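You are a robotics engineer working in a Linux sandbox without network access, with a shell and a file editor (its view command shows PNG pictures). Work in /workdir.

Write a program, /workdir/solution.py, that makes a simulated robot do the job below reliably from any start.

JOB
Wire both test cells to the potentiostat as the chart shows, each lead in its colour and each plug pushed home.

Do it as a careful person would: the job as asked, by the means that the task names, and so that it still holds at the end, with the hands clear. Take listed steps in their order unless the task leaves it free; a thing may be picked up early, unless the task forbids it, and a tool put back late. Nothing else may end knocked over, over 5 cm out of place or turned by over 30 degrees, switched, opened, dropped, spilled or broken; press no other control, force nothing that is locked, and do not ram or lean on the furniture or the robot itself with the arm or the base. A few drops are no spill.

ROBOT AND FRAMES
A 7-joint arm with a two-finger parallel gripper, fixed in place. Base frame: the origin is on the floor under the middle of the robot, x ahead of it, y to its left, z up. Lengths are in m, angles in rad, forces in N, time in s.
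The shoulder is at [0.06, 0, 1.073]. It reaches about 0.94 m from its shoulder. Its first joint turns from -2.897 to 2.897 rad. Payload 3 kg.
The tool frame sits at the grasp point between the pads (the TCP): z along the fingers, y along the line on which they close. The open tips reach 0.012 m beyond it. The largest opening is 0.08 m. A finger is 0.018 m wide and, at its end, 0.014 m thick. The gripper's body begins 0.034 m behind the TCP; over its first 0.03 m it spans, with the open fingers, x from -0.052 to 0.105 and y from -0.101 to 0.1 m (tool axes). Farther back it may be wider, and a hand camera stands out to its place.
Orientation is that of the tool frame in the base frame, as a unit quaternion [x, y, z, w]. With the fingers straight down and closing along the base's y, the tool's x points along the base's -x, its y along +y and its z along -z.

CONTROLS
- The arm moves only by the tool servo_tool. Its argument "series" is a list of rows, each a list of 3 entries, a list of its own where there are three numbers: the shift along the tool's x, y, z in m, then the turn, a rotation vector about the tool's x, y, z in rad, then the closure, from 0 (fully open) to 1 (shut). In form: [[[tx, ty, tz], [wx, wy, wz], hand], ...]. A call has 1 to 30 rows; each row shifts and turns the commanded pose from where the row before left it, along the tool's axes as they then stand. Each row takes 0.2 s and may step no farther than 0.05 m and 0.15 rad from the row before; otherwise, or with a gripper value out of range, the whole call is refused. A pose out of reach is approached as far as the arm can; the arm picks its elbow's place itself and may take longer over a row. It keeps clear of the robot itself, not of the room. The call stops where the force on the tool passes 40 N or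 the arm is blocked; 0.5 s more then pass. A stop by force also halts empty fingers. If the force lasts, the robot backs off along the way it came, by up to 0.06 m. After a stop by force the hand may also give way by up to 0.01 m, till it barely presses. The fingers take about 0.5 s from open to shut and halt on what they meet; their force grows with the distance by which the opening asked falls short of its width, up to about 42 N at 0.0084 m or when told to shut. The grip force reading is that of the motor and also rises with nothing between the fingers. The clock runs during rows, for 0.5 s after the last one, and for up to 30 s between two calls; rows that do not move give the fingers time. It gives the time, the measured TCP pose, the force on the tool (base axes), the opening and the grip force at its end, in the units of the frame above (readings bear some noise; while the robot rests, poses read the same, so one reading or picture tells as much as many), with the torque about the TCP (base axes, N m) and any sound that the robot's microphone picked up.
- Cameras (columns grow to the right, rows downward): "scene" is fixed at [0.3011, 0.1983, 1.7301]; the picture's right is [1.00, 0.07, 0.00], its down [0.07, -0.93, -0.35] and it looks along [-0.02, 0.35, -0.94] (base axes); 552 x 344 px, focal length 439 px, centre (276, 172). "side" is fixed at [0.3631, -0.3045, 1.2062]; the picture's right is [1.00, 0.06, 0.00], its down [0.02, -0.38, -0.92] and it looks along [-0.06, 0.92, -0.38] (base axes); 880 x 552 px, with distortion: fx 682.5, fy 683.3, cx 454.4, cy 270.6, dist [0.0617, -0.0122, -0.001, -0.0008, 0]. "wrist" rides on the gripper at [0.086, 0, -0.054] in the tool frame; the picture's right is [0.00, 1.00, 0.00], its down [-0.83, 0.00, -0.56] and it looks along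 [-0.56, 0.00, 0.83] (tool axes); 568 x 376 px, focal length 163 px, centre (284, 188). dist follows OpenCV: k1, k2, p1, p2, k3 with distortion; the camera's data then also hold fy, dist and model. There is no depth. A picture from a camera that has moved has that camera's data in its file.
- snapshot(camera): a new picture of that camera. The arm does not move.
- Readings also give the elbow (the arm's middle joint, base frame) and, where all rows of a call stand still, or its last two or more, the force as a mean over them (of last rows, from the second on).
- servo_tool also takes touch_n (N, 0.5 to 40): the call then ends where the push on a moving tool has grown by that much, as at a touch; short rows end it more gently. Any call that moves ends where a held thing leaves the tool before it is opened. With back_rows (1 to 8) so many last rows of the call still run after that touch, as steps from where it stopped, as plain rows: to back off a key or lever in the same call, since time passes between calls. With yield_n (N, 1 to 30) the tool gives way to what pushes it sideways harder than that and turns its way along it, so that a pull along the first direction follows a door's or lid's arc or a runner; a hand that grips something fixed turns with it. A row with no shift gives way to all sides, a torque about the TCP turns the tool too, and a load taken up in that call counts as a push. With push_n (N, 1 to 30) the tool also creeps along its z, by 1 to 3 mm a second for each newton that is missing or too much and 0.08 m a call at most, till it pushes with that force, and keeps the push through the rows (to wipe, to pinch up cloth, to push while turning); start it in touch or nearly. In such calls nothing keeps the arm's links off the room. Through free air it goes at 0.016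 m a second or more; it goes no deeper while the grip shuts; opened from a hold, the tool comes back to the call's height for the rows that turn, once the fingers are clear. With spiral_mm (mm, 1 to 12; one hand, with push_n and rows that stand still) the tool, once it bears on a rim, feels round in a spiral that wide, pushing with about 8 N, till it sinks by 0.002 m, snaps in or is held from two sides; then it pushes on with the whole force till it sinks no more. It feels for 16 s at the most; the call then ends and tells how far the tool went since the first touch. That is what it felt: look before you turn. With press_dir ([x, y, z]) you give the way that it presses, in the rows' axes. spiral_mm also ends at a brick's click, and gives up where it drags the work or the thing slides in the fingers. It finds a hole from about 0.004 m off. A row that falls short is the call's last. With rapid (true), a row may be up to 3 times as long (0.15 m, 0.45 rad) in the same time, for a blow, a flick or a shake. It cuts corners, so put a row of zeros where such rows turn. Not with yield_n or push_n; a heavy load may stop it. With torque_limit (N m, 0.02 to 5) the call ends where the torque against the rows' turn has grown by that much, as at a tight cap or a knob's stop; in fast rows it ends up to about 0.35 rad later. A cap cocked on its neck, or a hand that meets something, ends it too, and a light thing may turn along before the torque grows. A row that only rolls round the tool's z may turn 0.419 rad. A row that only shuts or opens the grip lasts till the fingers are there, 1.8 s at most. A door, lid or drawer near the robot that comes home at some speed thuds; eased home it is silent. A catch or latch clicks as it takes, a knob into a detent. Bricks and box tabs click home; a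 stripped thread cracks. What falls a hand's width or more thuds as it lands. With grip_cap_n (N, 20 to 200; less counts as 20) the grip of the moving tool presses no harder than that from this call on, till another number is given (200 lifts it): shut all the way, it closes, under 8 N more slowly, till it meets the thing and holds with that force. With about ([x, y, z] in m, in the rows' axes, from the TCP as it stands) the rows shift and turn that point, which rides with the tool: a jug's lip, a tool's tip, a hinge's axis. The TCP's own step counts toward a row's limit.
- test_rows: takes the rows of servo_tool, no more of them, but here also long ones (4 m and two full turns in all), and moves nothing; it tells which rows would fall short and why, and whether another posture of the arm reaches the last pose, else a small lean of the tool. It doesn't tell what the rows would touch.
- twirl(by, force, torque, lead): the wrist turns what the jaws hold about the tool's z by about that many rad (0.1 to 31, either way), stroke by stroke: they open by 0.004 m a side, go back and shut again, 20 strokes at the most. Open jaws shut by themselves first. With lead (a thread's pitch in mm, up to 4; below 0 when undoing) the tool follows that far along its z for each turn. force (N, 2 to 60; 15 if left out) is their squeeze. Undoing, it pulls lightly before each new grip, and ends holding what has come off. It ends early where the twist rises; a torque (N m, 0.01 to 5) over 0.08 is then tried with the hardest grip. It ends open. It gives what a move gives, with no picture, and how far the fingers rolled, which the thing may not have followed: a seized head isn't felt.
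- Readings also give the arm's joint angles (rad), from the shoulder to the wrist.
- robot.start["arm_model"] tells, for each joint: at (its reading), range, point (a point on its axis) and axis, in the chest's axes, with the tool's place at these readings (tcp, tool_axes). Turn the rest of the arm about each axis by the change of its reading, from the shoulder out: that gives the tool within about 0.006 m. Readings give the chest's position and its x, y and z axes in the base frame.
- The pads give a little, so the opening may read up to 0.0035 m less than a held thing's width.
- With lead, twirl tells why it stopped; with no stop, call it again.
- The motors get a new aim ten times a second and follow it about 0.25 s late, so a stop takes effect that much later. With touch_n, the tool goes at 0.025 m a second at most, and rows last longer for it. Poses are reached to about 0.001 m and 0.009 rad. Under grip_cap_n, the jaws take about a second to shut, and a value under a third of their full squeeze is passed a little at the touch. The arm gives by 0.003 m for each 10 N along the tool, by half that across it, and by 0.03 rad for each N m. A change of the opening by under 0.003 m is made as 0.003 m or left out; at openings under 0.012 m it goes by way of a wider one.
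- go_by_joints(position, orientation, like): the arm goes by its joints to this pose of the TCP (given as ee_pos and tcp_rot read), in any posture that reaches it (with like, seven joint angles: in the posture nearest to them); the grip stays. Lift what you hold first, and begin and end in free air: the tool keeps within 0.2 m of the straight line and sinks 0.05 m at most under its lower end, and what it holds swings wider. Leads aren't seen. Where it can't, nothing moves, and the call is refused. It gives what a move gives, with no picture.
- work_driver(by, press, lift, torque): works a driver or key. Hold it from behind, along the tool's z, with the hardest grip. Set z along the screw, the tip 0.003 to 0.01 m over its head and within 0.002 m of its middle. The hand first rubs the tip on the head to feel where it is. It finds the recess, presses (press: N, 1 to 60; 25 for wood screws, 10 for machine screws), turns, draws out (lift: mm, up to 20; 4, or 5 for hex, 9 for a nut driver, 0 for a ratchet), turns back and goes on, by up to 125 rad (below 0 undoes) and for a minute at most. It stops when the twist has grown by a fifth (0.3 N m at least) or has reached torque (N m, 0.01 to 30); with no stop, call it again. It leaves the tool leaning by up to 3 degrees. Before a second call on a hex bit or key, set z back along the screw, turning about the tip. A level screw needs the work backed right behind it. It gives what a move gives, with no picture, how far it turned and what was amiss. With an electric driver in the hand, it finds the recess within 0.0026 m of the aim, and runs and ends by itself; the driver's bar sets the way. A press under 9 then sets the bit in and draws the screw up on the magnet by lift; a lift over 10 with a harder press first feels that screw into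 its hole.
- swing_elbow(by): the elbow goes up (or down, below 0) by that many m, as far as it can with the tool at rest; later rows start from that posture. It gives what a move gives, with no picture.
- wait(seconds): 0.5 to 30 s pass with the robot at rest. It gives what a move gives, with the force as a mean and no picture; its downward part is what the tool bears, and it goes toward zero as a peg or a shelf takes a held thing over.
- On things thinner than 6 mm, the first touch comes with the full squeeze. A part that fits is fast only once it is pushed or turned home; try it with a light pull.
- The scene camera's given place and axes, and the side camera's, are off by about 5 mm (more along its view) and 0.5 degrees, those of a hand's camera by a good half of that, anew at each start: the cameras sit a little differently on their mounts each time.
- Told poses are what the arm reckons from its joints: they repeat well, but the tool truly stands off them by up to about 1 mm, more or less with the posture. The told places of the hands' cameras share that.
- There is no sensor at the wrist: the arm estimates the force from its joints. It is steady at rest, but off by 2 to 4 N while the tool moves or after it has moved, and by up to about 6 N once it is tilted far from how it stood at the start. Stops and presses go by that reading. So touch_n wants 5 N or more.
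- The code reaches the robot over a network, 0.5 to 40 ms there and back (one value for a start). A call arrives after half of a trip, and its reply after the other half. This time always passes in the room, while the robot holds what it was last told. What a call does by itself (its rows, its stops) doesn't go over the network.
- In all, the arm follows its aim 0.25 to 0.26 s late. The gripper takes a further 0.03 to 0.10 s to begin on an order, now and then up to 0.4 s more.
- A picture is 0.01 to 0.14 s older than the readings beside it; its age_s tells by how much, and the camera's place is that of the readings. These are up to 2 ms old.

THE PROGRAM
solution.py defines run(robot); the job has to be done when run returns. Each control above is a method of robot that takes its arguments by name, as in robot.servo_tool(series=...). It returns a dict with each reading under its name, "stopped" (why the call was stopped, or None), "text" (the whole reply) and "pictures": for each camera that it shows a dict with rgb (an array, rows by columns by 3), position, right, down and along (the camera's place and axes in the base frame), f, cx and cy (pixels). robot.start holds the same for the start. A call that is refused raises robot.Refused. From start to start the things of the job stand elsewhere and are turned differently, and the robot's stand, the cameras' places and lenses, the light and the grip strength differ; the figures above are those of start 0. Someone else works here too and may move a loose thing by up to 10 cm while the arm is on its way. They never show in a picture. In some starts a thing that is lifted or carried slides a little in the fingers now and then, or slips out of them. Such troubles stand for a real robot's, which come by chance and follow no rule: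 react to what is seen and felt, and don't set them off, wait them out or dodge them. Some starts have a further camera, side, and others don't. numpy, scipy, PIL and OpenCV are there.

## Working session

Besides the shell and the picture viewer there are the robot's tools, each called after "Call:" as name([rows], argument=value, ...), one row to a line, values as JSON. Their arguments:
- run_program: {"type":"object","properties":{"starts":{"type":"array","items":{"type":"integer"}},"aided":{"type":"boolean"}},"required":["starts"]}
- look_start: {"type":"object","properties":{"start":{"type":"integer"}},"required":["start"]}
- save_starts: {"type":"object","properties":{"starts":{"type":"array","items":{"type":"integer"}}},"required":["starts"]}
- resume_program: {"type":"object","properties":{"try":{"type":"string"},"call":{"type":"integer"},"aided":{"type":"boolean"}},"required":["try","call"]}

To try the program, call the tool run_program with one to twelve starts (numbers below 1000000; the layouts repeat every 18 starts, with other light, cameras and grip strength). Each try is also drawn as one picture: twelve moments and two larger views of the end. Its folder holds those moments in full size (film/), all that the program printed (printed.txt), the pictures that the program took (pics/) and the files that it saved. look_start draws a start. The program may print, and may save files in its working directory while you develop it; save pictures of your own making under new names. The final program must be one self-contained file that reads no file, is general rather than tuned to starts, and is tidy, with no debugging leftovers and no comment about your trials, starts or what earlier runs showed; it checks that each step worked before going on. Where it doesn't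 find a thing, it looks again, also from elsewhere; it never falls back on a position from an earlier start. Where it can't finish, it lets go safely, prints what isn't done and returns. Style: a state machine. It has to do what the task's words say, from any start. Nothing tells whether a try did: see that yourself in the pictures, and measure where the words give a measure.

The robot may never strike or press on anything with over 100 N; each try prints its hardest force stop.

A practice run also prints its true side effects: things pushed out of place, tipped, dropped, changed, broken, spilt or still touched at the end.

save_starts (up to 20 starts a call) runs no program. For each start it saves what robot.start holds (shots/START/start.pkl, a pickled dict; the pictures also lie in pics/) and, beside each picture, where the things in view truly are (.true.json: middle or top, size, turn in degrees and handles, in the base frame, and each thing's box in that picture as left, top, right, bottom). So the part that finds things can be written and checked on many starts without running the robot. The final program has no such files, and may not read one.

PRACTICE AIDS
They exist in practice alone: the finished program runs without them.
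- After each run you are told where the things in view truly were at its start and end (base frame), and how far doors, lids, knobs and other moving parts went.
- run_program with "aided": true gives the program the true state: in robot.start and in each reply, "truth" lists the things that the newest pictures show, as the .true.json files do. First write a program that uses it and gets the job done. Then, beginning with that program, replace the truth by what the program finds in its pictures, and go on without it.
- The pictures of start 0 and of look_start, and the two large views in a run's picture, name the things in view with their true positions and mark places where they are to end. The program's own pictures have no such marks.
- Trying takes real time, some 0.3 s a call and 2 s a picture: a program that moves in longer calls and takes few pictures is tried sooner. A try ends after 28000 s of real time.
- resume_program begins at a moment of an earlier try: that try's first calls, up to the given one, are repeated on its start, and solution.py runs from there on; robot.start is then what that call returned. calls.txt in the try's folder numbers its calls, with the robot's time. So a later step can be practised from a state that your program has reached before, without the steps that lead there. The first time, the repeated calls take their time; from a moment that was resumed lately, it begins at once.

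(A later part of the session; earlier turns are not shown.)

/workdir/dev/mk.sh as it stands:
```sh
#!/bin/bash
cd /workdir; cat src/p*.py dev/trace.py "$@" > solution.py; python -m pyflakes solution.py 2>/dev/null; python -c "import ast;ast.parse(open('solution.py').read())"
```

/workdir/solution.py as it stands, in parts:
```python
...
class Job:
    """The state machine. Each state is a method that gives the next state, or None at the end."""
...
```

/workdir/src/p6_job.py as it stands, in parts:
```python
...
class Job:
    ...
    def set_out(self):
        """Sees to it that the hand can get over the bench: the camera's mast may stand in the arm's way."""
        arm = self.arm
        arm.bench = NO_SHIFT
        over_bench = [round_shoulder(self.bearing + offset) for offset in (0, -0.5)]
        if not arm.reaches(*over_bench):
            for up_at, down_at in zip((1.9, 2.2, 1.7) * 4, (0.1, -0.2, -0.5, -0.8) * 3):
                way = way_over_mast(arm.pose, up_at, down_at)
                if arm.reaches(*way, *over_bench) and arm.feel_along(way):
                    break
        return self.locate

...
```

Call:
run_program(starts=[215,317,409,604,751,769,893,935,953,971,713,351], aided=true)

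```text
start 215: the program ran to its end; ended at 155 s after 34 calls; force stops 0; side effects: none; picture: runs/048_start215/film.png
truly, at the start (base frame, m): green lead middle [-0.047, 0.545, 0.739]; green plug middle [0.045, 0.609, 0.743], turned -71.0 degrees; green plug middle [0.064, 0.552, 0.743], turned -71.0 degrees; blue lead middle [0.101, 0.502, 0.739]; blue plug middle [0.173, 0.588, 0.743], turned -56.0 degrees; blue plug middle [0.207, 0.539, 0.743], turned -56.0 degrees; red lead middle [-0.097, 0.715, 0.739]; red plug middle [-0.006, 0.781, 0.743], turned -70.0 degrees; red plug middle [0.015, 0.724, 0.743], turned -70.0 degrees; green lead middle [0.358, 0.246, 0.739]; green plug middle [0.396, 0.352, 0.743], turned -36.0 degrees; green plug middle [0.445, 0.317, 0.743], turned -36.0 degrees; blue lead middle [0.24, 0.407, 0.739]; blue plug middle [0.257, 0.517, 0.743], turned -27.0 degrees; blue plug middle [0.312, 0.493, 0.743], turned -24.0 degrees; red lead middle [0.227, 0.353, 0.74]
truly, at the end (base frame, m): green lead middle [-0.047, 0.545, 0.739]; green plug middle [0.045, 0.609, 0.743], turned -71.0 degrees; green plug middle [0.064, 0.552, 0.743], turned -71.0 degrees; blue lead middle [0.101, 0.502, 0.739]; blue plug middle [0.173, 0.588, 0.743], turned -56.0 degrees; blue plug middle [0.207, 0.539, 0.743], turned -56.0 degrees; red lead middle [-0.097, 0.715, 0.739]; red plug middle [-0.006, 0.781, 0.743], turned -70.0 degrees; red plug middle [0.015, 0.724, 0.743], turned -70.0 degrees; green lead middle [0.358, 0.246, 0.739]; green plug middle [0.396, 0.352, 0.743], turned -36.0 degrees; green plug middle [0.445, 0.317, 0.743], turned -36.0 degrees; blue lead middle [0.24, 0.407, 0.739]; blue plug middle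 [0.257, 0.517, 0.743], turned -27.0 degrees; blue plug middle [0.312, 0.493, 0.743], turned -24.0 degrees; red lead middle [0.227, 0.353, 0.74]
studied at 154.6 [0.829, 0.227, 0.07, 2.522, -0.51, 0.105, 0.607]

start 317: the program ran to its end; ended at 145 s after 33 calls; force stops 0; side effects: none; picture: runs/048_start317/film.png
truly, at the start (base frame, m): green lead middle [0.068, 0.526, 0.739]; green plug middle [0.118, 0.626, 0.743], turned -42.0 degrees; green plug middle [0.163, 0.586, 0.743], turned -42.0 degrees; blue lead middle [0.162, 0.446, 0.739]; blue plug middle [0.2, 0.551, 0.743], turned -36.0 degrees; blue plug middle [0.249, 0.516, 0.743], turned -36.0 degrees; red lead middle [-0.093, 0.554, 0.738]; red plug middle [-0.029, 0.646, 0.743], turned -50.0 degrees; red plug middle [0.01, 0.6, 0.743], turned -50.0 degrees; green lead middle [0.329, 0.177, 0.739]; green plug middle [0.402, 0.262, 0.743], turned -56.0 degrees; green plug middle [0.435, 0.212, 0.743], turned -56.0 degrees; blue lead middle [0.229, 0.333, 0.739]; blue plug middle [0.257, 0.441, 0.743], turned -30.0 degrees; blue plug middle [0.309, 0.411, 0.743], turned -30.0 degrees; red lead middle [0.267, 0.258, 0.739]
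truly, at the end (base frame, m): green lead middle [0.068, 0.526, 0.739]; green plug middle [0.118, 0.626, 0.743], turned -42.0 degrees; green plug middle [0.163, 0.586, 0.743], turned -42.0 degrees; blue lead middle [0.162, 0.446, 0.739]; blue plug middle [0.2, 0.551, 0.743], turned -36.0 degrees; blue plug middle [0.249, 0.516, 0.743], turned -36.0 degrees; red lead middle [-0.093, 0.554, 0.738]; red plug middle [-0.029, 0.646, 0.743], turned -50.0 degrees; red plug middle [0.01, 0.6, 0.743], turned -50.0 degrees; green lead middle [0.329, 0.177, 0.739]; green plug middle [0.402, 0.262, 0.743], turned -56.0 degrees; green plug middle [0.435, 0.212, 0.743], turned -56.0 degrees; blue lead middle [0.229, 0.333, 0.739]; blue plug middle [0.257, 0.441, 0.743], turned -30.0 degrees; blue plug middle [0.309, 0.411, 0.743], turned -30.0 degrees; red lead middle [0.267, 0.258, 0.739]
studied at 145.2 [0.993, 0.194, -0.126, 2.576, -0.01, 0.07, 0.106]

start 409: the program ran to its end; ended at 156 s after 34 calls; force stops 0; side effects: none; picture: runs/048_start409/film.png
truly, at the start (base frame, m): green lead middle [0.016, 0.521, 0.739]; green plug middle [0.054, 0.626, 0.743], turned -36.0 degrees; green plug middle [0.103, 0.591, 0.743], turned -36.0 degrees; blue lead middle [0.112, 0.45, 0.739]; blue plug middle [0.158, 0.552, 0.743], turned -40.0 degrees; blue plug middle [0.204, 0.514, 0.743], turned -40.0 degrees; red lead middle [-0.092, 0.779, 0.738]; red plug middle [0.011, 0.821, 0.743], turned -83.0 degrees; red plug middle [0.019, 0.762, 0.743], turned -83.0 degrees; green lead middle [0.388, 0.252, 0.739]; green plug middle [0.417, 0.361, 0.743], turned -31.0 degrees; green plug middle [0.468, 0.33, 0.743], turned -31.0 degrees; blue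 lead middle [0.238, 0.415, 0.739]; blue plug middle [0.277, 0.519, 0.743], turned -35.0 degrees; blue plug middle [0.327, 0.485, 0.743], turned -35.0 degrees; red lead middle [0.277, 0.296, 0.739]
truly, at the end (base frame, m): green lead middle [0.016, 0.521, 0.739]; green plug middle [0.054, 0.626, 0.743], turned -36.0 degrees; green plug middle [0.103, 0.591, 0.743], turned -36.0 degrees; blue lead middle [0.112, 0.45, 0.739]; blue plug middle [0.158, 0.552, 0.743], turned -40.0 degrees; blue plug middle [0.204, 0.514, 0.743], turned -40.0 degrees; red lead middle [-0.092, 0.779, 0.738]; red plug middle [0.011, 0.821, 0.743], turned -83.0 degrees; red plug middle [0.019, 0.762, 0.743], turned -83.0 degrees; green lead middle [0.388, 0.252, 0.739]; green plug middle [0.417, 0.361, 0.743], turned -31.0 degrees; green plug middle [0.468, 0.33, 0.743], turned -31.0 degrees; blue lead middle [0.238, 0.415, 0.739]; blue plug middle [0.277, 0.519, 0.743], turned -35.0 degrees; blue plug middle [0.327, 0.485, 0.743], turned -35.0 degrees; red lead middle [0.277, 0.296, 0.739]
studied at 155.5 [0.819, 0.216, 0.075, 2.538, -0.476, 0.098, 0.562]

start 604: the program ran to its end; ended at 156 s after 34 calls; force stops 0; side effects: none; picture: runs/048_start604/film.png
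truly, at the start (base frame, m): green lead middle [0.008, 0.5, 0.739]; green plug middle [0.029, 0.611, 0.743], turned -26.0 degrees; green plug middle [0.082, 0.584, 0.743], turned -26.0 degrees; blue lead middle [0.15, 0.506, 0.739]; blue plug middle [0.179, 0.615, 0.743], turned -31.0 degrees; blue plug middle [0.231, 0.584, 0.743], turned -31.0 degrees; red lead middle [-0.108, 0.66, 0.739]; red plug middle [-0.028, 0.739, 0.743], turned -61.0 degrees; red plug middle [0.001, 0.686, 0.743], turned -61.0 degrees; green lead middle [0.27, 0.222, 0.739]; green plug middle [0.36, 0.289, 0.743], turned -69.0 degrees; green plug middle [0.381, 0.233, 0.743], turned -69.0 degrees; blue lead middle [0.201, 0.45, 0.743]; blue plug middle [0.255, 0.548, 0.743], turned -45.0 degrees; blue plug middle [0.298, 0.506, 0.743], turned -45.0 degrees; red lead middle [0.19, 0.321, 0.739]
truly, at the end (base frame, m): green lead middle [0.008, 0.5, 0.739]; green plug middle [0.029, 0.611, 0.743], turned -26.0 degrees; green plug middle [0.082, 0.584, 0.743], turned -26.0 degrees; blue lead middle [0.15, 0.506, 0.739]; blue plug middle [0.179, 0.615, 0.743], turned -31.0 degrees; blue plug middle [0.231, 0.584, 0.743], turned -31.0 degrees; red lead middle [-0.108, 0.66, 0.739]; red plug middle [-0.028, 0.739, 0.743], turned -61.0 degrees; red plug middle [0.001, 0.686, 0.743], turned -61.0 degrees; green lead middle [0.27, 0.222, 0.739]; green plug middle [0.36, 0.289, 0.743], turned -69.0 degrees; green plug middle [0.381, 0.233, 0.743], turned -69.0 degrees; blue lead middle [0.201, 0.45, 0.743]; blue plug middle [0.255, 0.548, 0.743], turned -45.0 degrees; blue plug middle [0.298, 0.506, 0.743], turned -45.0 degrees; red lead middle [0.19, 0.321, 0.739]
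studied at 155.7 [0.799, 0.208, 0.091, 2.538, -0.485, 0.11, 0.578]

start 751: the program ran to its end; ended at 156 s after 34 calls; force stops 0; side effects: none; picture: runs/048_start751/film.png
truly, at the start (base frame, m): green lead middle [0.016, 0.521, 0.739]; green plug middle [0.054, 0.626, 0.743], turned -36.0 degrees; green plug middle [0.103, 0.591, 0.743], turned -36.0 degrees; blue lead middle [0.112, 0.45, 0.739]; blue plug middle [0.158, 0.552, 0.743], turned -40.0 degrees; blue plug middle [0.204, 0.514, 0.743], turned -40.0 degrees; red lead middle [-0.092, 0.779, 0.738]; red plug middle [0.011, 0.821, 0.743], turned -83.0 degrees; red plug middle [0.019, 0.762, 0.743], turned -83.0 degrees; green lead middle [0.388, 0.252, 0.739]; green plug middle [0.417, 0.361, 0.743], turned -31.0 degrees; green plug middle [0.468, 0.33, 0.743], turned -31.0 degrees; blue lead middle [0.238, 0.415, 0.739]; blue plug middle [0.277, 0.519, 0.743], turned -35.0 degrees; blue plug middle [0.327, 0.485, 0.743], turned -35.0 degrees; red lead middle [0.277, 0.296, 0.739]
truly, at the end (base frame, m): green lead middle [0.016, 0.521, 0.739]; green plug middle [0.054, 0.626, 0.743], turned -36.0 degrees; green plug middle [0.103, 0.591, 0.743], turned -36.0 degrees; blue lead middle [0.112, 0.45, 0.739]; blue plug middle [0.158, 0.552, 0.743], turned -40.0 degrees; blue plug middle [0.204, 0.514, 0.743], turned -40.0 degrees; red lead middle [-0.092, 0.779, 0.738]; red plug middle [0.011, 0.821, 0.743], turned -83.0 degrees; red plug middle [0.019, 0.762, 0.743], turned -83.0 degrees; green lead middle [0.388, 0.252, 0.739]; green plug middle [0.417, 0.361, 0.743], turned -31.0 degrees; green plug middle [0.468, 0.33, 0.743], turned -31.0 degrees; blue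 lead middle [0.238, 0.415, 0.739]; blue plug middle [0.277, 0.519, 0.743], turned -35.0 degrees; blue plug middle [0.327, 0.485, 0.743], turned -35.0 degrees; red lead middle [0.277, 0.296, 0.739]
studied at 156.4 [0.869, 0.234, 0.03, 2.524, -0.461, 0.091, 0.564]

start 769: the program ran to its end; ended at 154 s after 34 calls; force stops 0; side effects: none; picture: runs/048_start769/film.png
truly, at the start (base frame, m): green lead middle [0.016, 0.521, 0.739]; green plug middle [0.054, 0.626, 0.743], turned -36.0 degrees; green plug middle [0.103, 0.591, 0.743], turned -36.0 degrees; blue lead middle [0.111, 0.45, 0.739]; blue plug middle [0.158, 0.552, 0.743], turned -40.0 degrees; blue plug middle [0.204, 0.514, 0.743], turned -40.0 degrees; red lead middle [-0.093, 0.779, 0.738]; red plug middle [0.011, 0.821, 0.743], turned -83.0 degrees; red plug middle [0.018, 0.762, 0.743], turned -83.0 degrees; green lead middle [0.387, 0.252, 0.739]; green plug middle [0.417, 0.361, 0.743], turned -31.0 degrees; green plug middle [0.468, 0.33, 0.743], turned -31.0 degrees; blue lead middle [0.238, 0.415, 0.739]; blue plug middle [0.277, 0.519, 0.743], turned -35.0 degrees; blue plug middle [0.327, 0.485, 0.743], turned -35.0 degrees; red lead middle [0.277, 0.296, 0.739]
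truly, at the end (base frame, m): green lead middle [0.016, 0.521, 0.739]; green plug middle [0.054, 0.626, 0.743], turned -36.0 degrees; green plug middle [0.103, 0.591, 0.743], turned -36.0 degrees; blue lead middle [0.111, 0.45, 0.739]; blue plug middle [0.158, 0.552, 0.743], turned -40.0 degrees; blue plug middle [0.204, 0.514, 0.743], turned -40.0 degrees; red lead middle [-0.093, 0.779, 0.738]; red plug middle [0.011, 0.821, 0.743], turned -83.0 degrees; red plug middle [0.018, 0.762, 0.743], turned -83.0 degrees; green lead middle [0.387, 0.252, 0.739]; green plug middle [0.417, 0.361, 0.743], turned -31.0 degrees; green plug middle [0.468, 0.33, 0.743], turned -31.0 degrees; blue lead middle [0.238, 0.415, 0.739]; blue plug middle [0.277, 0.519, 0.743], turned -35.0 degrees; blue plug middle [0.327, 0.485, 0.743], turned -35.0 degrees; red lead middle [0.277, 0.296, 0.739]
studied at 154.0 [0.831, 0.202, 0.072, 2.541, -0.48, 0.112, 0.59]

start 893: the program ran to its end; ended at 157 s after 34 calls; force stops 0; side effects: none; picture: runs/048_start893/film.png
truly, at the start (base frame, m): green lead middle [0.068, 0.526, 0.739]; green plug middle [0.118, 0.626, 0.743], turned -42.0 degrees; green plug middle [0.163, 0.586, 0.743], turned -42.0 degrees; blue lead middle [0.162, 0.446, 0.739]; blue plug middle [0.2, 0.551, 0.743], turned -36.0 degrees; blue plug middle [0.249, 0.516, 0.743], turned -36.0 degrees; red lead middle [-0.093, 0.554, 0.738]; red plug middle [-0.029, 0.646, 0.743], turned -50.0 degrees; red plug middle [0.01, 0.6, 0.743], turned -50.0 degrees; green lead middle [0.329, 0.177, 0.739]; green plug middle [0.402, 0.262, 0.743], turned -56.0 degrees; green plug middle [0.435, 0.212, 0.743], turned -56.0 degrees; blue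 lead middle [0.229, 0.333, 0.739]; blue plug middle [0.257, 0.441, 0.743], turned -30.0 degrees; blue plug middle [0.309, 0.411, 0.743], turned -30.0 degrees; red lead middle [0.267, 0.258, 0.739]
truly, at the end (base frame, m): green lead middle [0.068, 0.526, 0.739]; green plug middle [0.118, 0.626, 0.743], turned -42.0 degrees; green plug middle [0.163, 0.586, 0.743], turned -42.0 degrees; blue lead middle [0.162, 0.446, 0.739]; blue plug middle [0.2, 0.551, 0.743], turned -36.0 degrees; blue plug middle [0.249, 0.516, 0.743], turned -36.0 degrees; red lead middle [-0.093, 0.554, 0.738]; red plug middle [-0.029, 0.646, 0.743], turned -50.0 degrees; red plug middle [0.01, 0.6, 0.743], turned -50.0 degrees; green lead middle [0.329, 0.177, 0.739]; green plug middle [0.402, 0.262, 0.743], turned -56.0 degrees; green plug middle [0.435, 0.212, 0.743], turned -56.0 degrees; blue lead middle [0.229, 0.333, 0.739]; blue plug middle [0.257, 0.441, 0.743], turned -30.0 degrees; blue plug middle [0.309, 0.411, 0.743], turned -30.0 degrees; red lead middle [0.267, 0.258, 0.739]
studied at 157.4 [0.614, 0.192, 0.183, 2.567, -0.372, 0.093, 0.363]

start 935: the program ran to its end; ended at 145 s after 33 calls; force stops 0; side effects: none; picture: runs/048_start935/film.png
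truly, at the start (base frame, m): green lead middle [-0.047, 0.545, 0.739]; green plug middle [0.045, 0.609, 0.743], turned -71.0 degrees; green plug middle [0.064, 0.552, 0.743], turned -71.0 degrees; blue lead middle [0.101, 0.502, 0.739]; blue plug middle [0.173, 0.588, 0.743], turned -56.0 degrees; blue plug middle [0.207, 0.539, 0.743], turned -56.0 degrees; red lead middle [-0.097, 0.715, 0.739]; red plug middle [-0.006, 0.781, 0.743], turned -70.0 degrees; red plug middle [0.015, 0.724, 0.743], turned -70.0 degrees; green lead middle [0.358, 0.247, 0.739]; green plug middle [0.396, 0.352, 0.743], turned -36.0 degrees; green plug middle [0.445, 0.317, 0.743], turned -36.0 degrees; blue lead middle [0.24, 0.407, 0.739]; blue plug middle [0.257, 0.517, 0.743], turned -27.0 degrees; blue plug middle [0.312, 0.493, 0.743], turned -24.0 degrees; red lead middle [0.227, 0.353, 0.74]
truly, at the end (base frame, m): green lead middle [-0.047, 0.545, 0.739]; green plug middle [0.045, 0.609, 0.743], turned -71.0 degrees; green plug middle [0.064, 0.552, 0.743], turned -71.0 degrees; blue lead middle [0.101, 0.502, 0.739]; blue plug middle [0.173, 0.588, 0.743], turned -56.0 degrees; blue plug middle [0.207, 0.539, 0.743], turned -56.0 degrees; red lead middle [-0.097, 0.715, 0.739]; red plug middle [-0.006, 0.781, 0.743], turned -70.0 degrees; red plug middle [0.015, 0.724, 0.743], turned -70.0 degrees; green lead middle [0.358, 0.247, 0.739]; green plug middle [0.396, 0.352, 0.743], turned -36.0 degrees; green plug middle [0.445, 0.317, 0.743], turned -36.0 degrees; blue lead middle [0.24, 0.407, 0.739]; blue plug middle [0.257, 0.517, 0.743], turned -27.0 degrees; blue plug middle [0.312, 0.493, 0.743], turned -24.0 degrees; red lead middle [0.227, 0.353, 0.74]
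studied at 144.9 [1.196, 0.234, -0.229, 2.541, -0.089, 0.079, 0.286]

start 953: the program ran to its end; ended at 146 s after 33 calls; force stops 0; side effects: none; picture: runs/048_start953/film.png
truly, at the start (base frame, m): green lead middle [-0.047, 0.545, 0.739]; green plug middle [0.045, 0.609, 0.743], turned -71.0 degrees; green plug middle [0.064, 0.552, 0.743], turned -71.0 degrees; blue lead middle [0.101, 0.502, 0.739]; blue plug middle [0.173, 0.588, 0.743], turned -56.0 degrees; blue plug middle [0.207, 0.539, 0.743], turned -56.0 degrees; red lead middle [-0.097, 0.715, 0.739]; red plug middle [-0.006, 0.781, 0.743], turned -70.0 degrees; red plug middle [0.015, 0.724, 0.743], turned -70.0 degrees; green lead middle [0.358, 0.246, 0.739]; green plug middle [0.396, 0.352, 0.743], turned -36.0 degrees; green plug middle [0.445, 0.317, 0.743], turned -36.0 degrees; blue lead middle [0.24, 0.407, 0.739]; blue plug middle [0.257, 0.517, 0.743], turned -27.0 degrees; blue plug middle [0.312, 0.493, 0.743], turned -24.0 degrees; red lead middle [0.227, 0.353, 0.74]
truly, at the end (base frame, m): green lead middle [-0.047, 0.545, 0.739]; green plug middle [0.045, 0.609, 0.743], turned -71.0 degrees; green plug middle [0.064, 0.552, 0.743], turned -71.0 degrees; blue lead middle [0.101, 0.502, 0.739]; blue plug middle [0.173, 0.588, 0.743], turned -56.0 degrees; blue plug middle [0.207, 0.539, 0.743], turned -56.0 degrees; red lead middle [-0.097, 0.715, 0.739]; red plug middle [-0.006, 0.781, 0.743], turned -70.0 degrees; red plug middle [0.015, 0.724, 0.743], turned -70.0 degrees; green lead middle [0.358, 0.246, 0.739]; green plug middle [0.396, 0.352, 0.743], turned -36.0 degrees; green plug middle [0.445, 0.317, 0.743], turned -36.0 degrees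; blue lead middle [0.24, 0.407, 0.739]; blue plug middle [0.257, 0.517, 0.743], turned -27.0 degrees; blue plug middle [0.312, 0.493, 0.743], turned -24.0 degrees; red lead middle [0.227, 0.353, 0.74]
studied at 145.5 [1.162, 0.222, -0.204, 2.55, -0.082, 0.079, 0.267]

start 971: the program ran to its end; ended at 156 s after 34 calls; force stops 0; side effects: none; picture: runs/048_start971/film.png
truly, at the start (base frame, m): green lead middle [-0.047, 0.545, 0.739]; green plug middle [0.045, 0.609, 0.743], turned -71.0 degrees; green plug middle [0.064, 0.552, 0.743], turned -71.0 degrees; blue lead middle [0.101, 0.502, 0.739]; blue plug middle [0.173, 0.588, 0.743], turned -56.0 degrees; blue plug middle [0.207, 0.539, 0.743], turned -56.0 degrees; red lead middle [-0.097, 0.715, 0.739]; red plug middle [-0.006, 0.781, 0.743], turned -70.0 degrees; red plug middle [0.015, 0.724, 0.743], turned -70.0 degrees; green lead middle [0.358, 0.246, 0.739]; green plug middle [0.396, 0.352, 0.743], turned -36.0 degrees; green plug middle [0.445, 0.317, 0.743], turned -36.0 degrees; blue lead middle [0.24, 0.407, 0.739]; blue plug middle [0.257, 0.517, 0.743], turned -27.0 degrees; blue plug middle [0.312, 0.493, 0.743], turned -24.0 degrees; red lead middle [0.227, 0.353, 0.74]
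truly, at the end (base frame, m): green lead middle [-0.047, 0.545, 0.739]; green plug middle [0.045, 0.609, 0.743], turned -71.0 degrees; green plug middle [0.064, 0.552, 0.743], turned -71.0 degrees; blue lead middle [0.101, 0.502, 0.739]; blue plug middle [0.173, 0.588, 0.743], turned -56.0 degrees; blue plug middle [0.207, 0.539, 0.743], turned -56.0 degrees; red lead middle [-0.097, 0.715, 0.739]; red plug middle [-0.006, 0.781, 0.743], turned -70.0 degrees; red plug middle [0.015, 0.724, 0.743], turned -70.0 degrees; green lead middle [0.358, 0.246, 0.739]; green plug middle [0.396, 0.352, 0.743], turned -36.0 degrees; green plug middle [0.445, 0.317, 0.743], turned -36.0 degrees; blue lead middle [0.24, 0.407, 0.739]; blue plug middle [0.257, 0.517, 0.743], turned -27.0 degrees; blue plug middle [0.312, 0.493, 0.743], turned -24.0 degrees; red lead middle [0.227, 0.353, 0.74]
studied at 155.6 [0.838, 0.22, 0.059, 2.525, -0.494, 0.112, 0.606]

start 713: the program ran to its end; ended at 22 s after 19 calls; force stops 0; side effects: none; picture: runs/048_start713/film.png
truly, at the start (base frame, m): green lead middle [0.068, 0.526, 0.739]; green plug middle [0.118, 0.626, 0.743], turned -42.0 degrees; green plug middle [0.163, 0.586, 0.743], turned -42.0 degrees; blue lead middle [0.162, 0.446, 0.739]; blue plug middle [0.2, 0.551, 0.743], turned -36.0 degrees; blue plug middle [0.249, 0.516, 0.743], turned -36.0 degrees; red lead middle [-0.093, 0.554, 0.738]; red plug middle [-0.029, 0.646, 0.743], turned -50.0 degrees; red plug middle [0.01, 0.6, 0.743], turned -50.0 degrees; green lead middle [0.329, 0.177, 0.739]; green plug middle [0.402, 0.262, 0.743], turned -56.0 degrees; green plug middle [0.435, 0.212, 0.743], turned -56.0 degrees; blue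 lead middle [0.229, 0.333, 0.739]; blue plug middle [0.257, 0.441, 0.743], turned -30.0 degrees; blue plug middle [0.309, 0.411, 0.743], turned -30.0 degrees; red lead middle [0.267, 0.258, 0.739]
truly, at the end (base frame, m): green lead middle [0.068, 0.526, 0.739]; green plug middle [0.118, 0.626, 0.743], turned -42.0 degrees; green plug middle [0.163, 0.586, 0.743], turned -42.0 degrees; blue lead middle [0.162, 0.446, 0.739]; blue plug middle [0.2, 0.551, 0.743], turned -36.0 degrees; blue plug middle [0.249, 0.516, 0.743], turned -36.0 degrees; red lead middle [-0.093, 0.554, 0.738]; red plug middle [-0.029, 0.646, 0.743], turned -50.0 degrees; red plug middle [0.01, 0.6, 0.743], turned -50.0 degrees; green lead middle [0.329, 0.177, 0.739]; green plug middle [0.402, 0.262, 0.743], turned -56.0 degrees; green plug middle [0.435, 0.212, 0.743], turned -56.0 degrees; blue lead middle [0.229, 0.333, 0.739]; blue plug middle [0.257, 0.441, 0.743], turned -30.0 degrees; blue plug middle [0.309, 0.411, 0.743], turned -30.0 degrees; red lead middle [0.267, 0.258, 0.739]
studied at 21.5 [0.688, 0.199, 0.115, 2.567, -0.332, 0.08, 0.335]

start 351: the program ran to its end; ended at 21 s after 19 calls; force stops 0; side effects: none; picture: runs/048_start351/film.png
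truly, at the start (base frame, m): green lead middle [0.587, 0.058, 0.739]; green plug middle [0.679, -0.007, 0.743], turned -141.0 degrees; green plug middle [0.632, -0.045, 0.743], turned -141.0 degrees; blue lead middle [0.562, -0.074, 0.739]; blue plug middle [0.668, -0.112, 0.743], turned -125.0 degrees; blue plug middle [0.634, -0.161, 0.743], turned -125.0 degrees; red lead middle [0.696, 0.113, 0.739]; red plug middle [0.801, 0.073, 0.743], turned -126.0 degrees; red plug middle [0.765, 0.025, 0.743], turned -126.0 degrees; green lead middle [0.238, -0.34, 0.739]; green plug middle [0.347, -0.368, 0.743], turned -120.0 degrees; green plug middle [0.316, -0.42, 0.743], turned -120.0 degrees; blue lead middle [0.451, -0.185, 0.739]; blue plug middle [0.561, -0.201, 0.743], turned -113.0 degrees; blue plug middle [0.541, -0.253, 0.743], turned -114.0 degrees; red lead middle [0.344, -0.309, 0.74]
truly, at the end (base frame, m): green lead middle [0.587, 0.058, 0.739]; green plug middle [0.679, -0.007, 0.743], turned -141.0 degrees; green plug middle [0.632, -0.045, 0.743], turned -141.0 degrees; blue lead middle [0.562, -0.074, 0.739]; blue plug middle [0.668, -0.112, 0.743], turned -125.0 degrees; blue plug middle [0.634, -0.161, 0.743], turned -125.0 degrees; red lead middle [0.696, 0.113, 0.739]; red plug middle [0.801, 0.073, 0.743], turned -126.0 degrees; red plug middle [0.765, 0.025, 0.743], turned -126.0 degrees; green lead middle [0.238, -0.34, 0.739]; green plug middle [0.347, -0.368, 0.743], turned -120.0 degrees; green plug middle [0.316, -0.42, 0.743], turned -120.0 degrees; blue lead middle [0.451, -0.185, 0.739]; blue plug middle [0.561, -0.201, 0.743], turned -113.0 degrees; blue plug middle [0.541, -0.253, 0.743], turned -114.0 degrees; red lead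 middle [0.344, -0.309, 0.74]
studied at 21.1 [-1.079, 0.229, 0.3, 2.525, -0.62, 0.117, 0.6]
```

```bash
cd /workdir; cp dev/final_038.py solution.py; for d in runs/044_*; do echo "== $d: $(awk '/^STATE/{s=$2} s=="set_out"&&/^test/{printf "%s ", ($2=="every"?"ok":"no")} s=="set_out"&&/stopped/{printf "\n   %s\n", substr($0,1,150)}' $d/trace.txt)"; done
```

```text
== runs/044_*: awk: fatal: cannot open file `runs/044_*/trace.txt' for reading: No such file or directory
```

```bash
cd /workdir; for d in runs/048_*; do echo "== $d: $(awk '/^STATE/{s=$2} s=="set_out"&&/^test/{printf "%s ", ($2=="every"?"ok":"no")} s=="set_out"&&/stopped/{printf "\n   %s\n", substr($0,1,150)}' $d/trace.txt)"; done; sed -n 1,24p runs/048_start604/trace.txt | cut -c1-170
cat > dev/probe.py <<'EOF'

def _stop(self):
    print('studied at', self.arm.reply['time_s'], self.arm.reply['joint angles'])
Job.survey = _stop
EOF
dev/mk.sh dev/probe.py; sed -i 's/(0.1, -0.2, -0.5, -0.8) \* 3/(-1.0, -0.2, -0.5, -0.8) * 3/' solution.py; grep -n "(-1.0, -0.2" solution.py
```

```text
== runs/048_start215: no no ok 
== runs/048_start317: no ok 
== runs/048_start351: ok 
== runs/048_start409: no no ok 
== runs/048_start604: no no ok 
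== runs/048_start713: ok 
== runs/048_start751: no no ok 
== runs/048_start769: no no ok 
== runs/048_start893: no no ok 
== runs/048_start935: no ok 
== runs/048_start953: no ok 
== runs/048_start971: no no ok 
STATE set_out
test would fall short: row 1, 2 (row 1: the arm would meet the robot's body; short by 0.183 m and 0.942 rad; another posture of the arm reaches the last po
test would fall short: row 14 (row 14: the arm would meet the robot's body; short by 0.528 m and 0.908 rad; another posture of the arm reaches the last pos
test every row is in reach
  [1] t10.6 p[-0.3659, 0.2987, 1.1507] F[0.4, 0.4, -3.4] [1.07, 0.43, -3.11] gap0.08  {'touch_n': 12} 
  [2] t20.0 p[-0.4496, 0.1022, 1.15] F[1.5, 1.3, -1.3] [1.2, 1.69, -1.11] gap0.08  {'touch_n': 12} 
  [3] t29.4 p[-0.4471, -0.1114, 1.15] F[0.5, 2.8, -0.7] [0.63, 2.7, -0.89] gap0.08  {'touch_n': 12} 
  [4] t38.9 p[-0.3603, -0.3062, 1.1505] F[0.8, 1.6, -3.5] [0.72, 1.75, -3.3] gap0.08  {'touch_n': 12} 
  [5] t43.9 p[-0.3444, -0.2941, 1.2507] F[-1.2, -1.0, -2.7] [-0.7, -1.07, -2.52] gap0.08  {'touch_n': 12} 
  [6] t58.9 p[-0.3038, -0.2646, 1.6] F[-1.0, 3.1, -2.8] [-0.81, 2.67, -2.69] gap0.08  {'touch_n': 12} 
  [7] t72.6 p[-0.1421, -0.1465, 1.8494] F[1.2, 2.8, -2.0] [0.4, 1.43, -1.78] gap0.08  {'touch_n': 12} 
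  [8] t79.4 p[-0.1899, -0.0068, 1.8497] F[-1.6, 1.8, -1.3] [-1.11, 1.83, -1.21] gap0.08  {'touch_n': 12} 
  [9] t86.2 p[-0.1501, 0.1354, 1.85] F[-0.5, 1.2, -0.9] [-0.54, 1.67, -0.97] gap0.08  {'touch_n': 12} 
  [10] t93.0 p[-0.0375, 0.2305, 1.8503] F[-1.9, 0.9, -1.4] [-1.84, 1.51, -1.37] gap0.08  {'touch_n': 12} 
  [11] t99.8 p[0.1092, 0.2451, 1.8496] F[0.2, 0.8, -2.6] [0.28, 0.91, -2.35] gap0.08  {'touch_n': 12} 
  [12] t113.5 p[0.1492, 0.441, 1.5994] F[-0.2, 0.9, -3.9] [-0.08, 0.66, -3.42] gap0.08  {'touch_n': 12} 
  [13] t135.6 p[0.1545, 0.4713, 1.0725] F[0.3, 1.1, -2.9] [0.63, 0.6, -2.48] gap0.08  {'touch_n': 12} 
STATE locate
STATE study
  [14] t137.7 p[0.183, 0.491, 0.9949] F[-0.3, 0.4, -1.8] [0.42, 0.91, -1.97] gap0.08   
  [15] look
chart [0.356 0.017 0.363]
chart [0.161 0.001 0.154]
chart [ 0.269 -0.022  0.257]
1289:            for up_at, down_at in zip((1.9, 2.2, 1.7) * 4, (-1.0, -0.2, -0.5, -0.8) * 3):
```

Call:
run_program(starts=[604], aided=true)

```text
start 604: the program ran to its end; ended at 266 s after 48 calls; force stops 0; side effects: none; picture: runs/049_start604/film.png
truly, at the start (base frame, m): green lead middle [0.008, 0.5, 0.739]; green plug middle [0.029, 0.611, 0.743], turned -26.0 degrees; green plug middle [0.082, 0.584, 0.743], turned -26.0 degrees; blue lead middle [0.15, 0.506, 0.739]; blue plug middle [0.179, 0.615, 0.743], turned -31.0 degrees; blue plug middle [0.231, 0.584, 0.743], turned -31.0 degrees; red lead middle [-0.108, 0.66, 0.739]; red plug middle [-0.028, 0.739, 0.743], turned -61.0 degrees; red plug middle [0.001, 0.686, 0.743], turned -61.0 degrees; green lead middle [0.27, 0.222, 0.739]; green plug middle [0.36, 0.289, 0.743], turned -69.0 degrees; green plug middle [0.381, 0.233, 0.743], turned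 -69.0 degrees; blue lead middle [0.201, 0.45, 0.743]; blue plug middle [0.255, 0.548, 0.743], turned -45.0 degrees; blue plug middle [0.298, 0.506, 0.743], turned -45.0 degrees; red lead middle [0.19, 0.321, 0.739]
truly, at the end (base frame, m): green lead middle [0.008, 0.5, 0.739]; green plug middle [0.029, 0.611, 0.743], turned -26.0 degrees; green plug middle [0.082, 0.584, 0.743], turned -26.0 degrees; blue lead middle [0.15, 0.506, 0.739]; blue plug middle [0.179, 0.615, 0.743], turned -31.0 degrees; blue plug middle [0.231, 0.584, 0.743], turned -31.0 degrees; red lead middle [-0.108, 0.66, 0.739]; red plug middle [-0.028, 0.739, 0.743], turned -61.0 degrees; red plug middle [0.001, 0.686, 0.743], turned -61.0 degrees; green lead middle [0.27, 0.222, 0.739]; green plug middle [0.36, 0.289, 0.743], turned -69.0 degrees; green plug middle [0.381, 0.233, 0.743], turned -69.0 degrees; blue lead middle [0.201, 0.45, 0.743]; blue plug middle [0.255, 0.548, 0.743], turned -45.0 degrees; blue plug middle [0.298, 0.506, 0.743], turned -45.0 degrees; red lead middle [0.19, 0.321, 0.739]
studied at 266.0 [0.791, 0.202, 0.101, 2.539, -0.464, 0.113, 0.553]
```

```bash
cd /workdir; cp dev/final_038.py solution.py; d=$(ls -d runs/* | tail -1); echo $d; awk '/^STATE/{s=$2} s=="set_out"{print substr($0,1,190)}' $d/trace.txt
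```

```text
runs/049_start604
STATE set_out
test would fall short: row 1, 2 (row 1: the arm would meet the robot's body; short by 0.183 m and 0.942 rad; another posture of the arm reaches the last po
test every row is in reach
  [1] t9.5 p[-0.3425, 0.3294, 1.15] F[2.5, 0.0, -1.4] [1.95, -0.25, -1.56] gap0.08  {'touch_n': 12} 
  [2] t17.4 p[-0.4287, 0.177, 1.1499] F[1.8, 1.2, -1.0] [1.46, 1.2, -1.18] gap0.08  {'touch_n': 12} 
  [3] t25.3 p[-0.46, 0.005, 1.15] F[0.2, 0.6, -1.6] [0.34, 0.45, -1.59] gap0.08  {'touch_n': 12} 
  [4] t33.2 p[-0.4321, -0.1678, 1.1503] F[0.8, 1.8, -2.8] [0.74, 1.59, -2.9] gap0.08  {'touch_n': 12} 
  [5] t38.2 p[-0.413, -0.1612, 1.2506] F[0.3, 0.2, -0.3] [0.54, 0.46, -0.8] gap0.08  {'touch_n': 12} 
  [6] t53.2 p[-0.3649, -0.1446, 1.6] F[0.0, 2.0, -1.2] [0.58, 1.68, -1.77] gap0.08  {'touch_n': 12} 
  [7] t67.0 p[-0.176, -0.079, 1.8492] F[0.2, 2.9, -1.0] [-0.13, 2.61, -1.02] gap0.08  {'touch_n': 12} 
  [8] t74.9 p[-0.1696, 0.0962, 1.8496] F[0.3, 0.7, -0.2] [0.02, 1.22, 0.17] gap0.08  {'touch_n': 12} 
  [9] t82.9 p[-0.0479, 0.2252, 1.8493] F[0.0, 1.2, -1.5] [-0.11, 1.6, -1.61] gap0.08  {'touch_n': 12} 
  [10] t90.9 p[0.1281, 0.2405, 1.8492] F[1.8, 1.9, -2.4] [1.33, 1.51, -2.34] gap0.08  {'touch_n': 12} 
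  [11] t93.4 p[0.1588, 0.2183, 1.8482] F[-0.3, 0.8, -3.5]  gap0.08  {'touch_n': 12} stopped in row 2: the force on the tool changed by as much as was asked; the commanded pos
  [12] t99.9 p[-0.3692, -0.1508, 1.5619] F[0.2, 2.7, 1.8]  gap0.08   
  [13] t106.4 p[-0.4512, 0.0337, 1.1504] F[1.6, -0.7, -2.4]  gap0.08   
  [14] t110.3 p[-0.1574, 0.3553, 1.05] F[2.9, 2.0, -1.4] [2.33, 1.48, -1.92] gap0.08   
test every row is in reach
  [15] t120.8 p[-0.3665, 0.2972, 1.1505] F[2.4, 0.5, -2.4] [2.2, 0.35, -1.99] gap0.08  {'touch_n': 12} 
  [16] t130.2 p[-0.4497, 0.1016, 1.1496] F[1.4, 1.7, -2.0] [1.02, 1.43, -2.07] gap0.08  {'touch_n': 12} 
  [17] t139.6 p[-0.4472, -0.1114, 1.1498] F[1.1, -0.7, -1.7] [1.02, -0.72, -1.61] gap0.08  {'touch_n': 12} 
  [18] t149.1 p[-0.36, -0.3059, 1.1495] F[0.1, 0.6, -1.9] [0.31, 0.53, -2.01] gap0.08  {'touch_n': 12} 
  [19] t154.1 p[-0.3435, -0.2939, 1.2497] F[0.9, 1.6, -2.2] [0.68, 1.08, -2.04] gap0.08  {'touch_n': 12} 
  [20] t169.2 p[-0.3037, -0.2646, 1.5999] F[1.3, 1.8, -2.4] [0.96, 1.48, -2.35] gap0.08  {'touch_n': 12} 
  [21] t182.8 p[-0.1417, -0.1474, 1.8494] F[0.4, 1.1, -1.0] [0.28, 1.23, -1.05] gap0.08  {'touch_n': 12} 
  [22] t189.7 p[-0.1896, -0.0072, 1.8502] F[0.6, 1.2, -0.9] [0.37, 1.87, -0.58] gap0.08  {'touch_n': 12} 
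  [23] t196.5 p[-0.15, 0.1346, 1.8503] F[-1.4, 3.3, -1.7] [-1.03, 3.39, -1.78] gap0.08  {'touch_n': 12} 
  [24] t203.3 p[-0.0374, 0.2307, 1.8499] F[0.0, 1.7, 0.0] [0.02, 1.95, -0.34] gap0.08  {'touch_n': 12} 
  [25] t210.1 p[0.1095, 0.2453, 1.8497] F[-1.4, -0.4, -3.7] [-1.17, 0.11, -3.17] gap0.08  {'touch_n': 12} 
  [26] t223.8 p[0.1495, 0.4408, 1.6] F[0.2, 1.2, -0.5] [0.1, 1.21, -0.82] gap0.08  {'touch_n': 12} 
  [27] t245.8 p[0.1554, 0.4699, 1.0725] F[2.7, 1.0, 0.7] [2.27, 0.72, 0.26] gap0.08  {'touch_n': 12} 
```

```bash
cd /workdir; dev/final.sh; cp solution.py dev/final_050.py; md5sum solution.py
```

```text
1685 lines; longest 120
undefined set()
b1133294d57565544b16855887912364  solution.py
```

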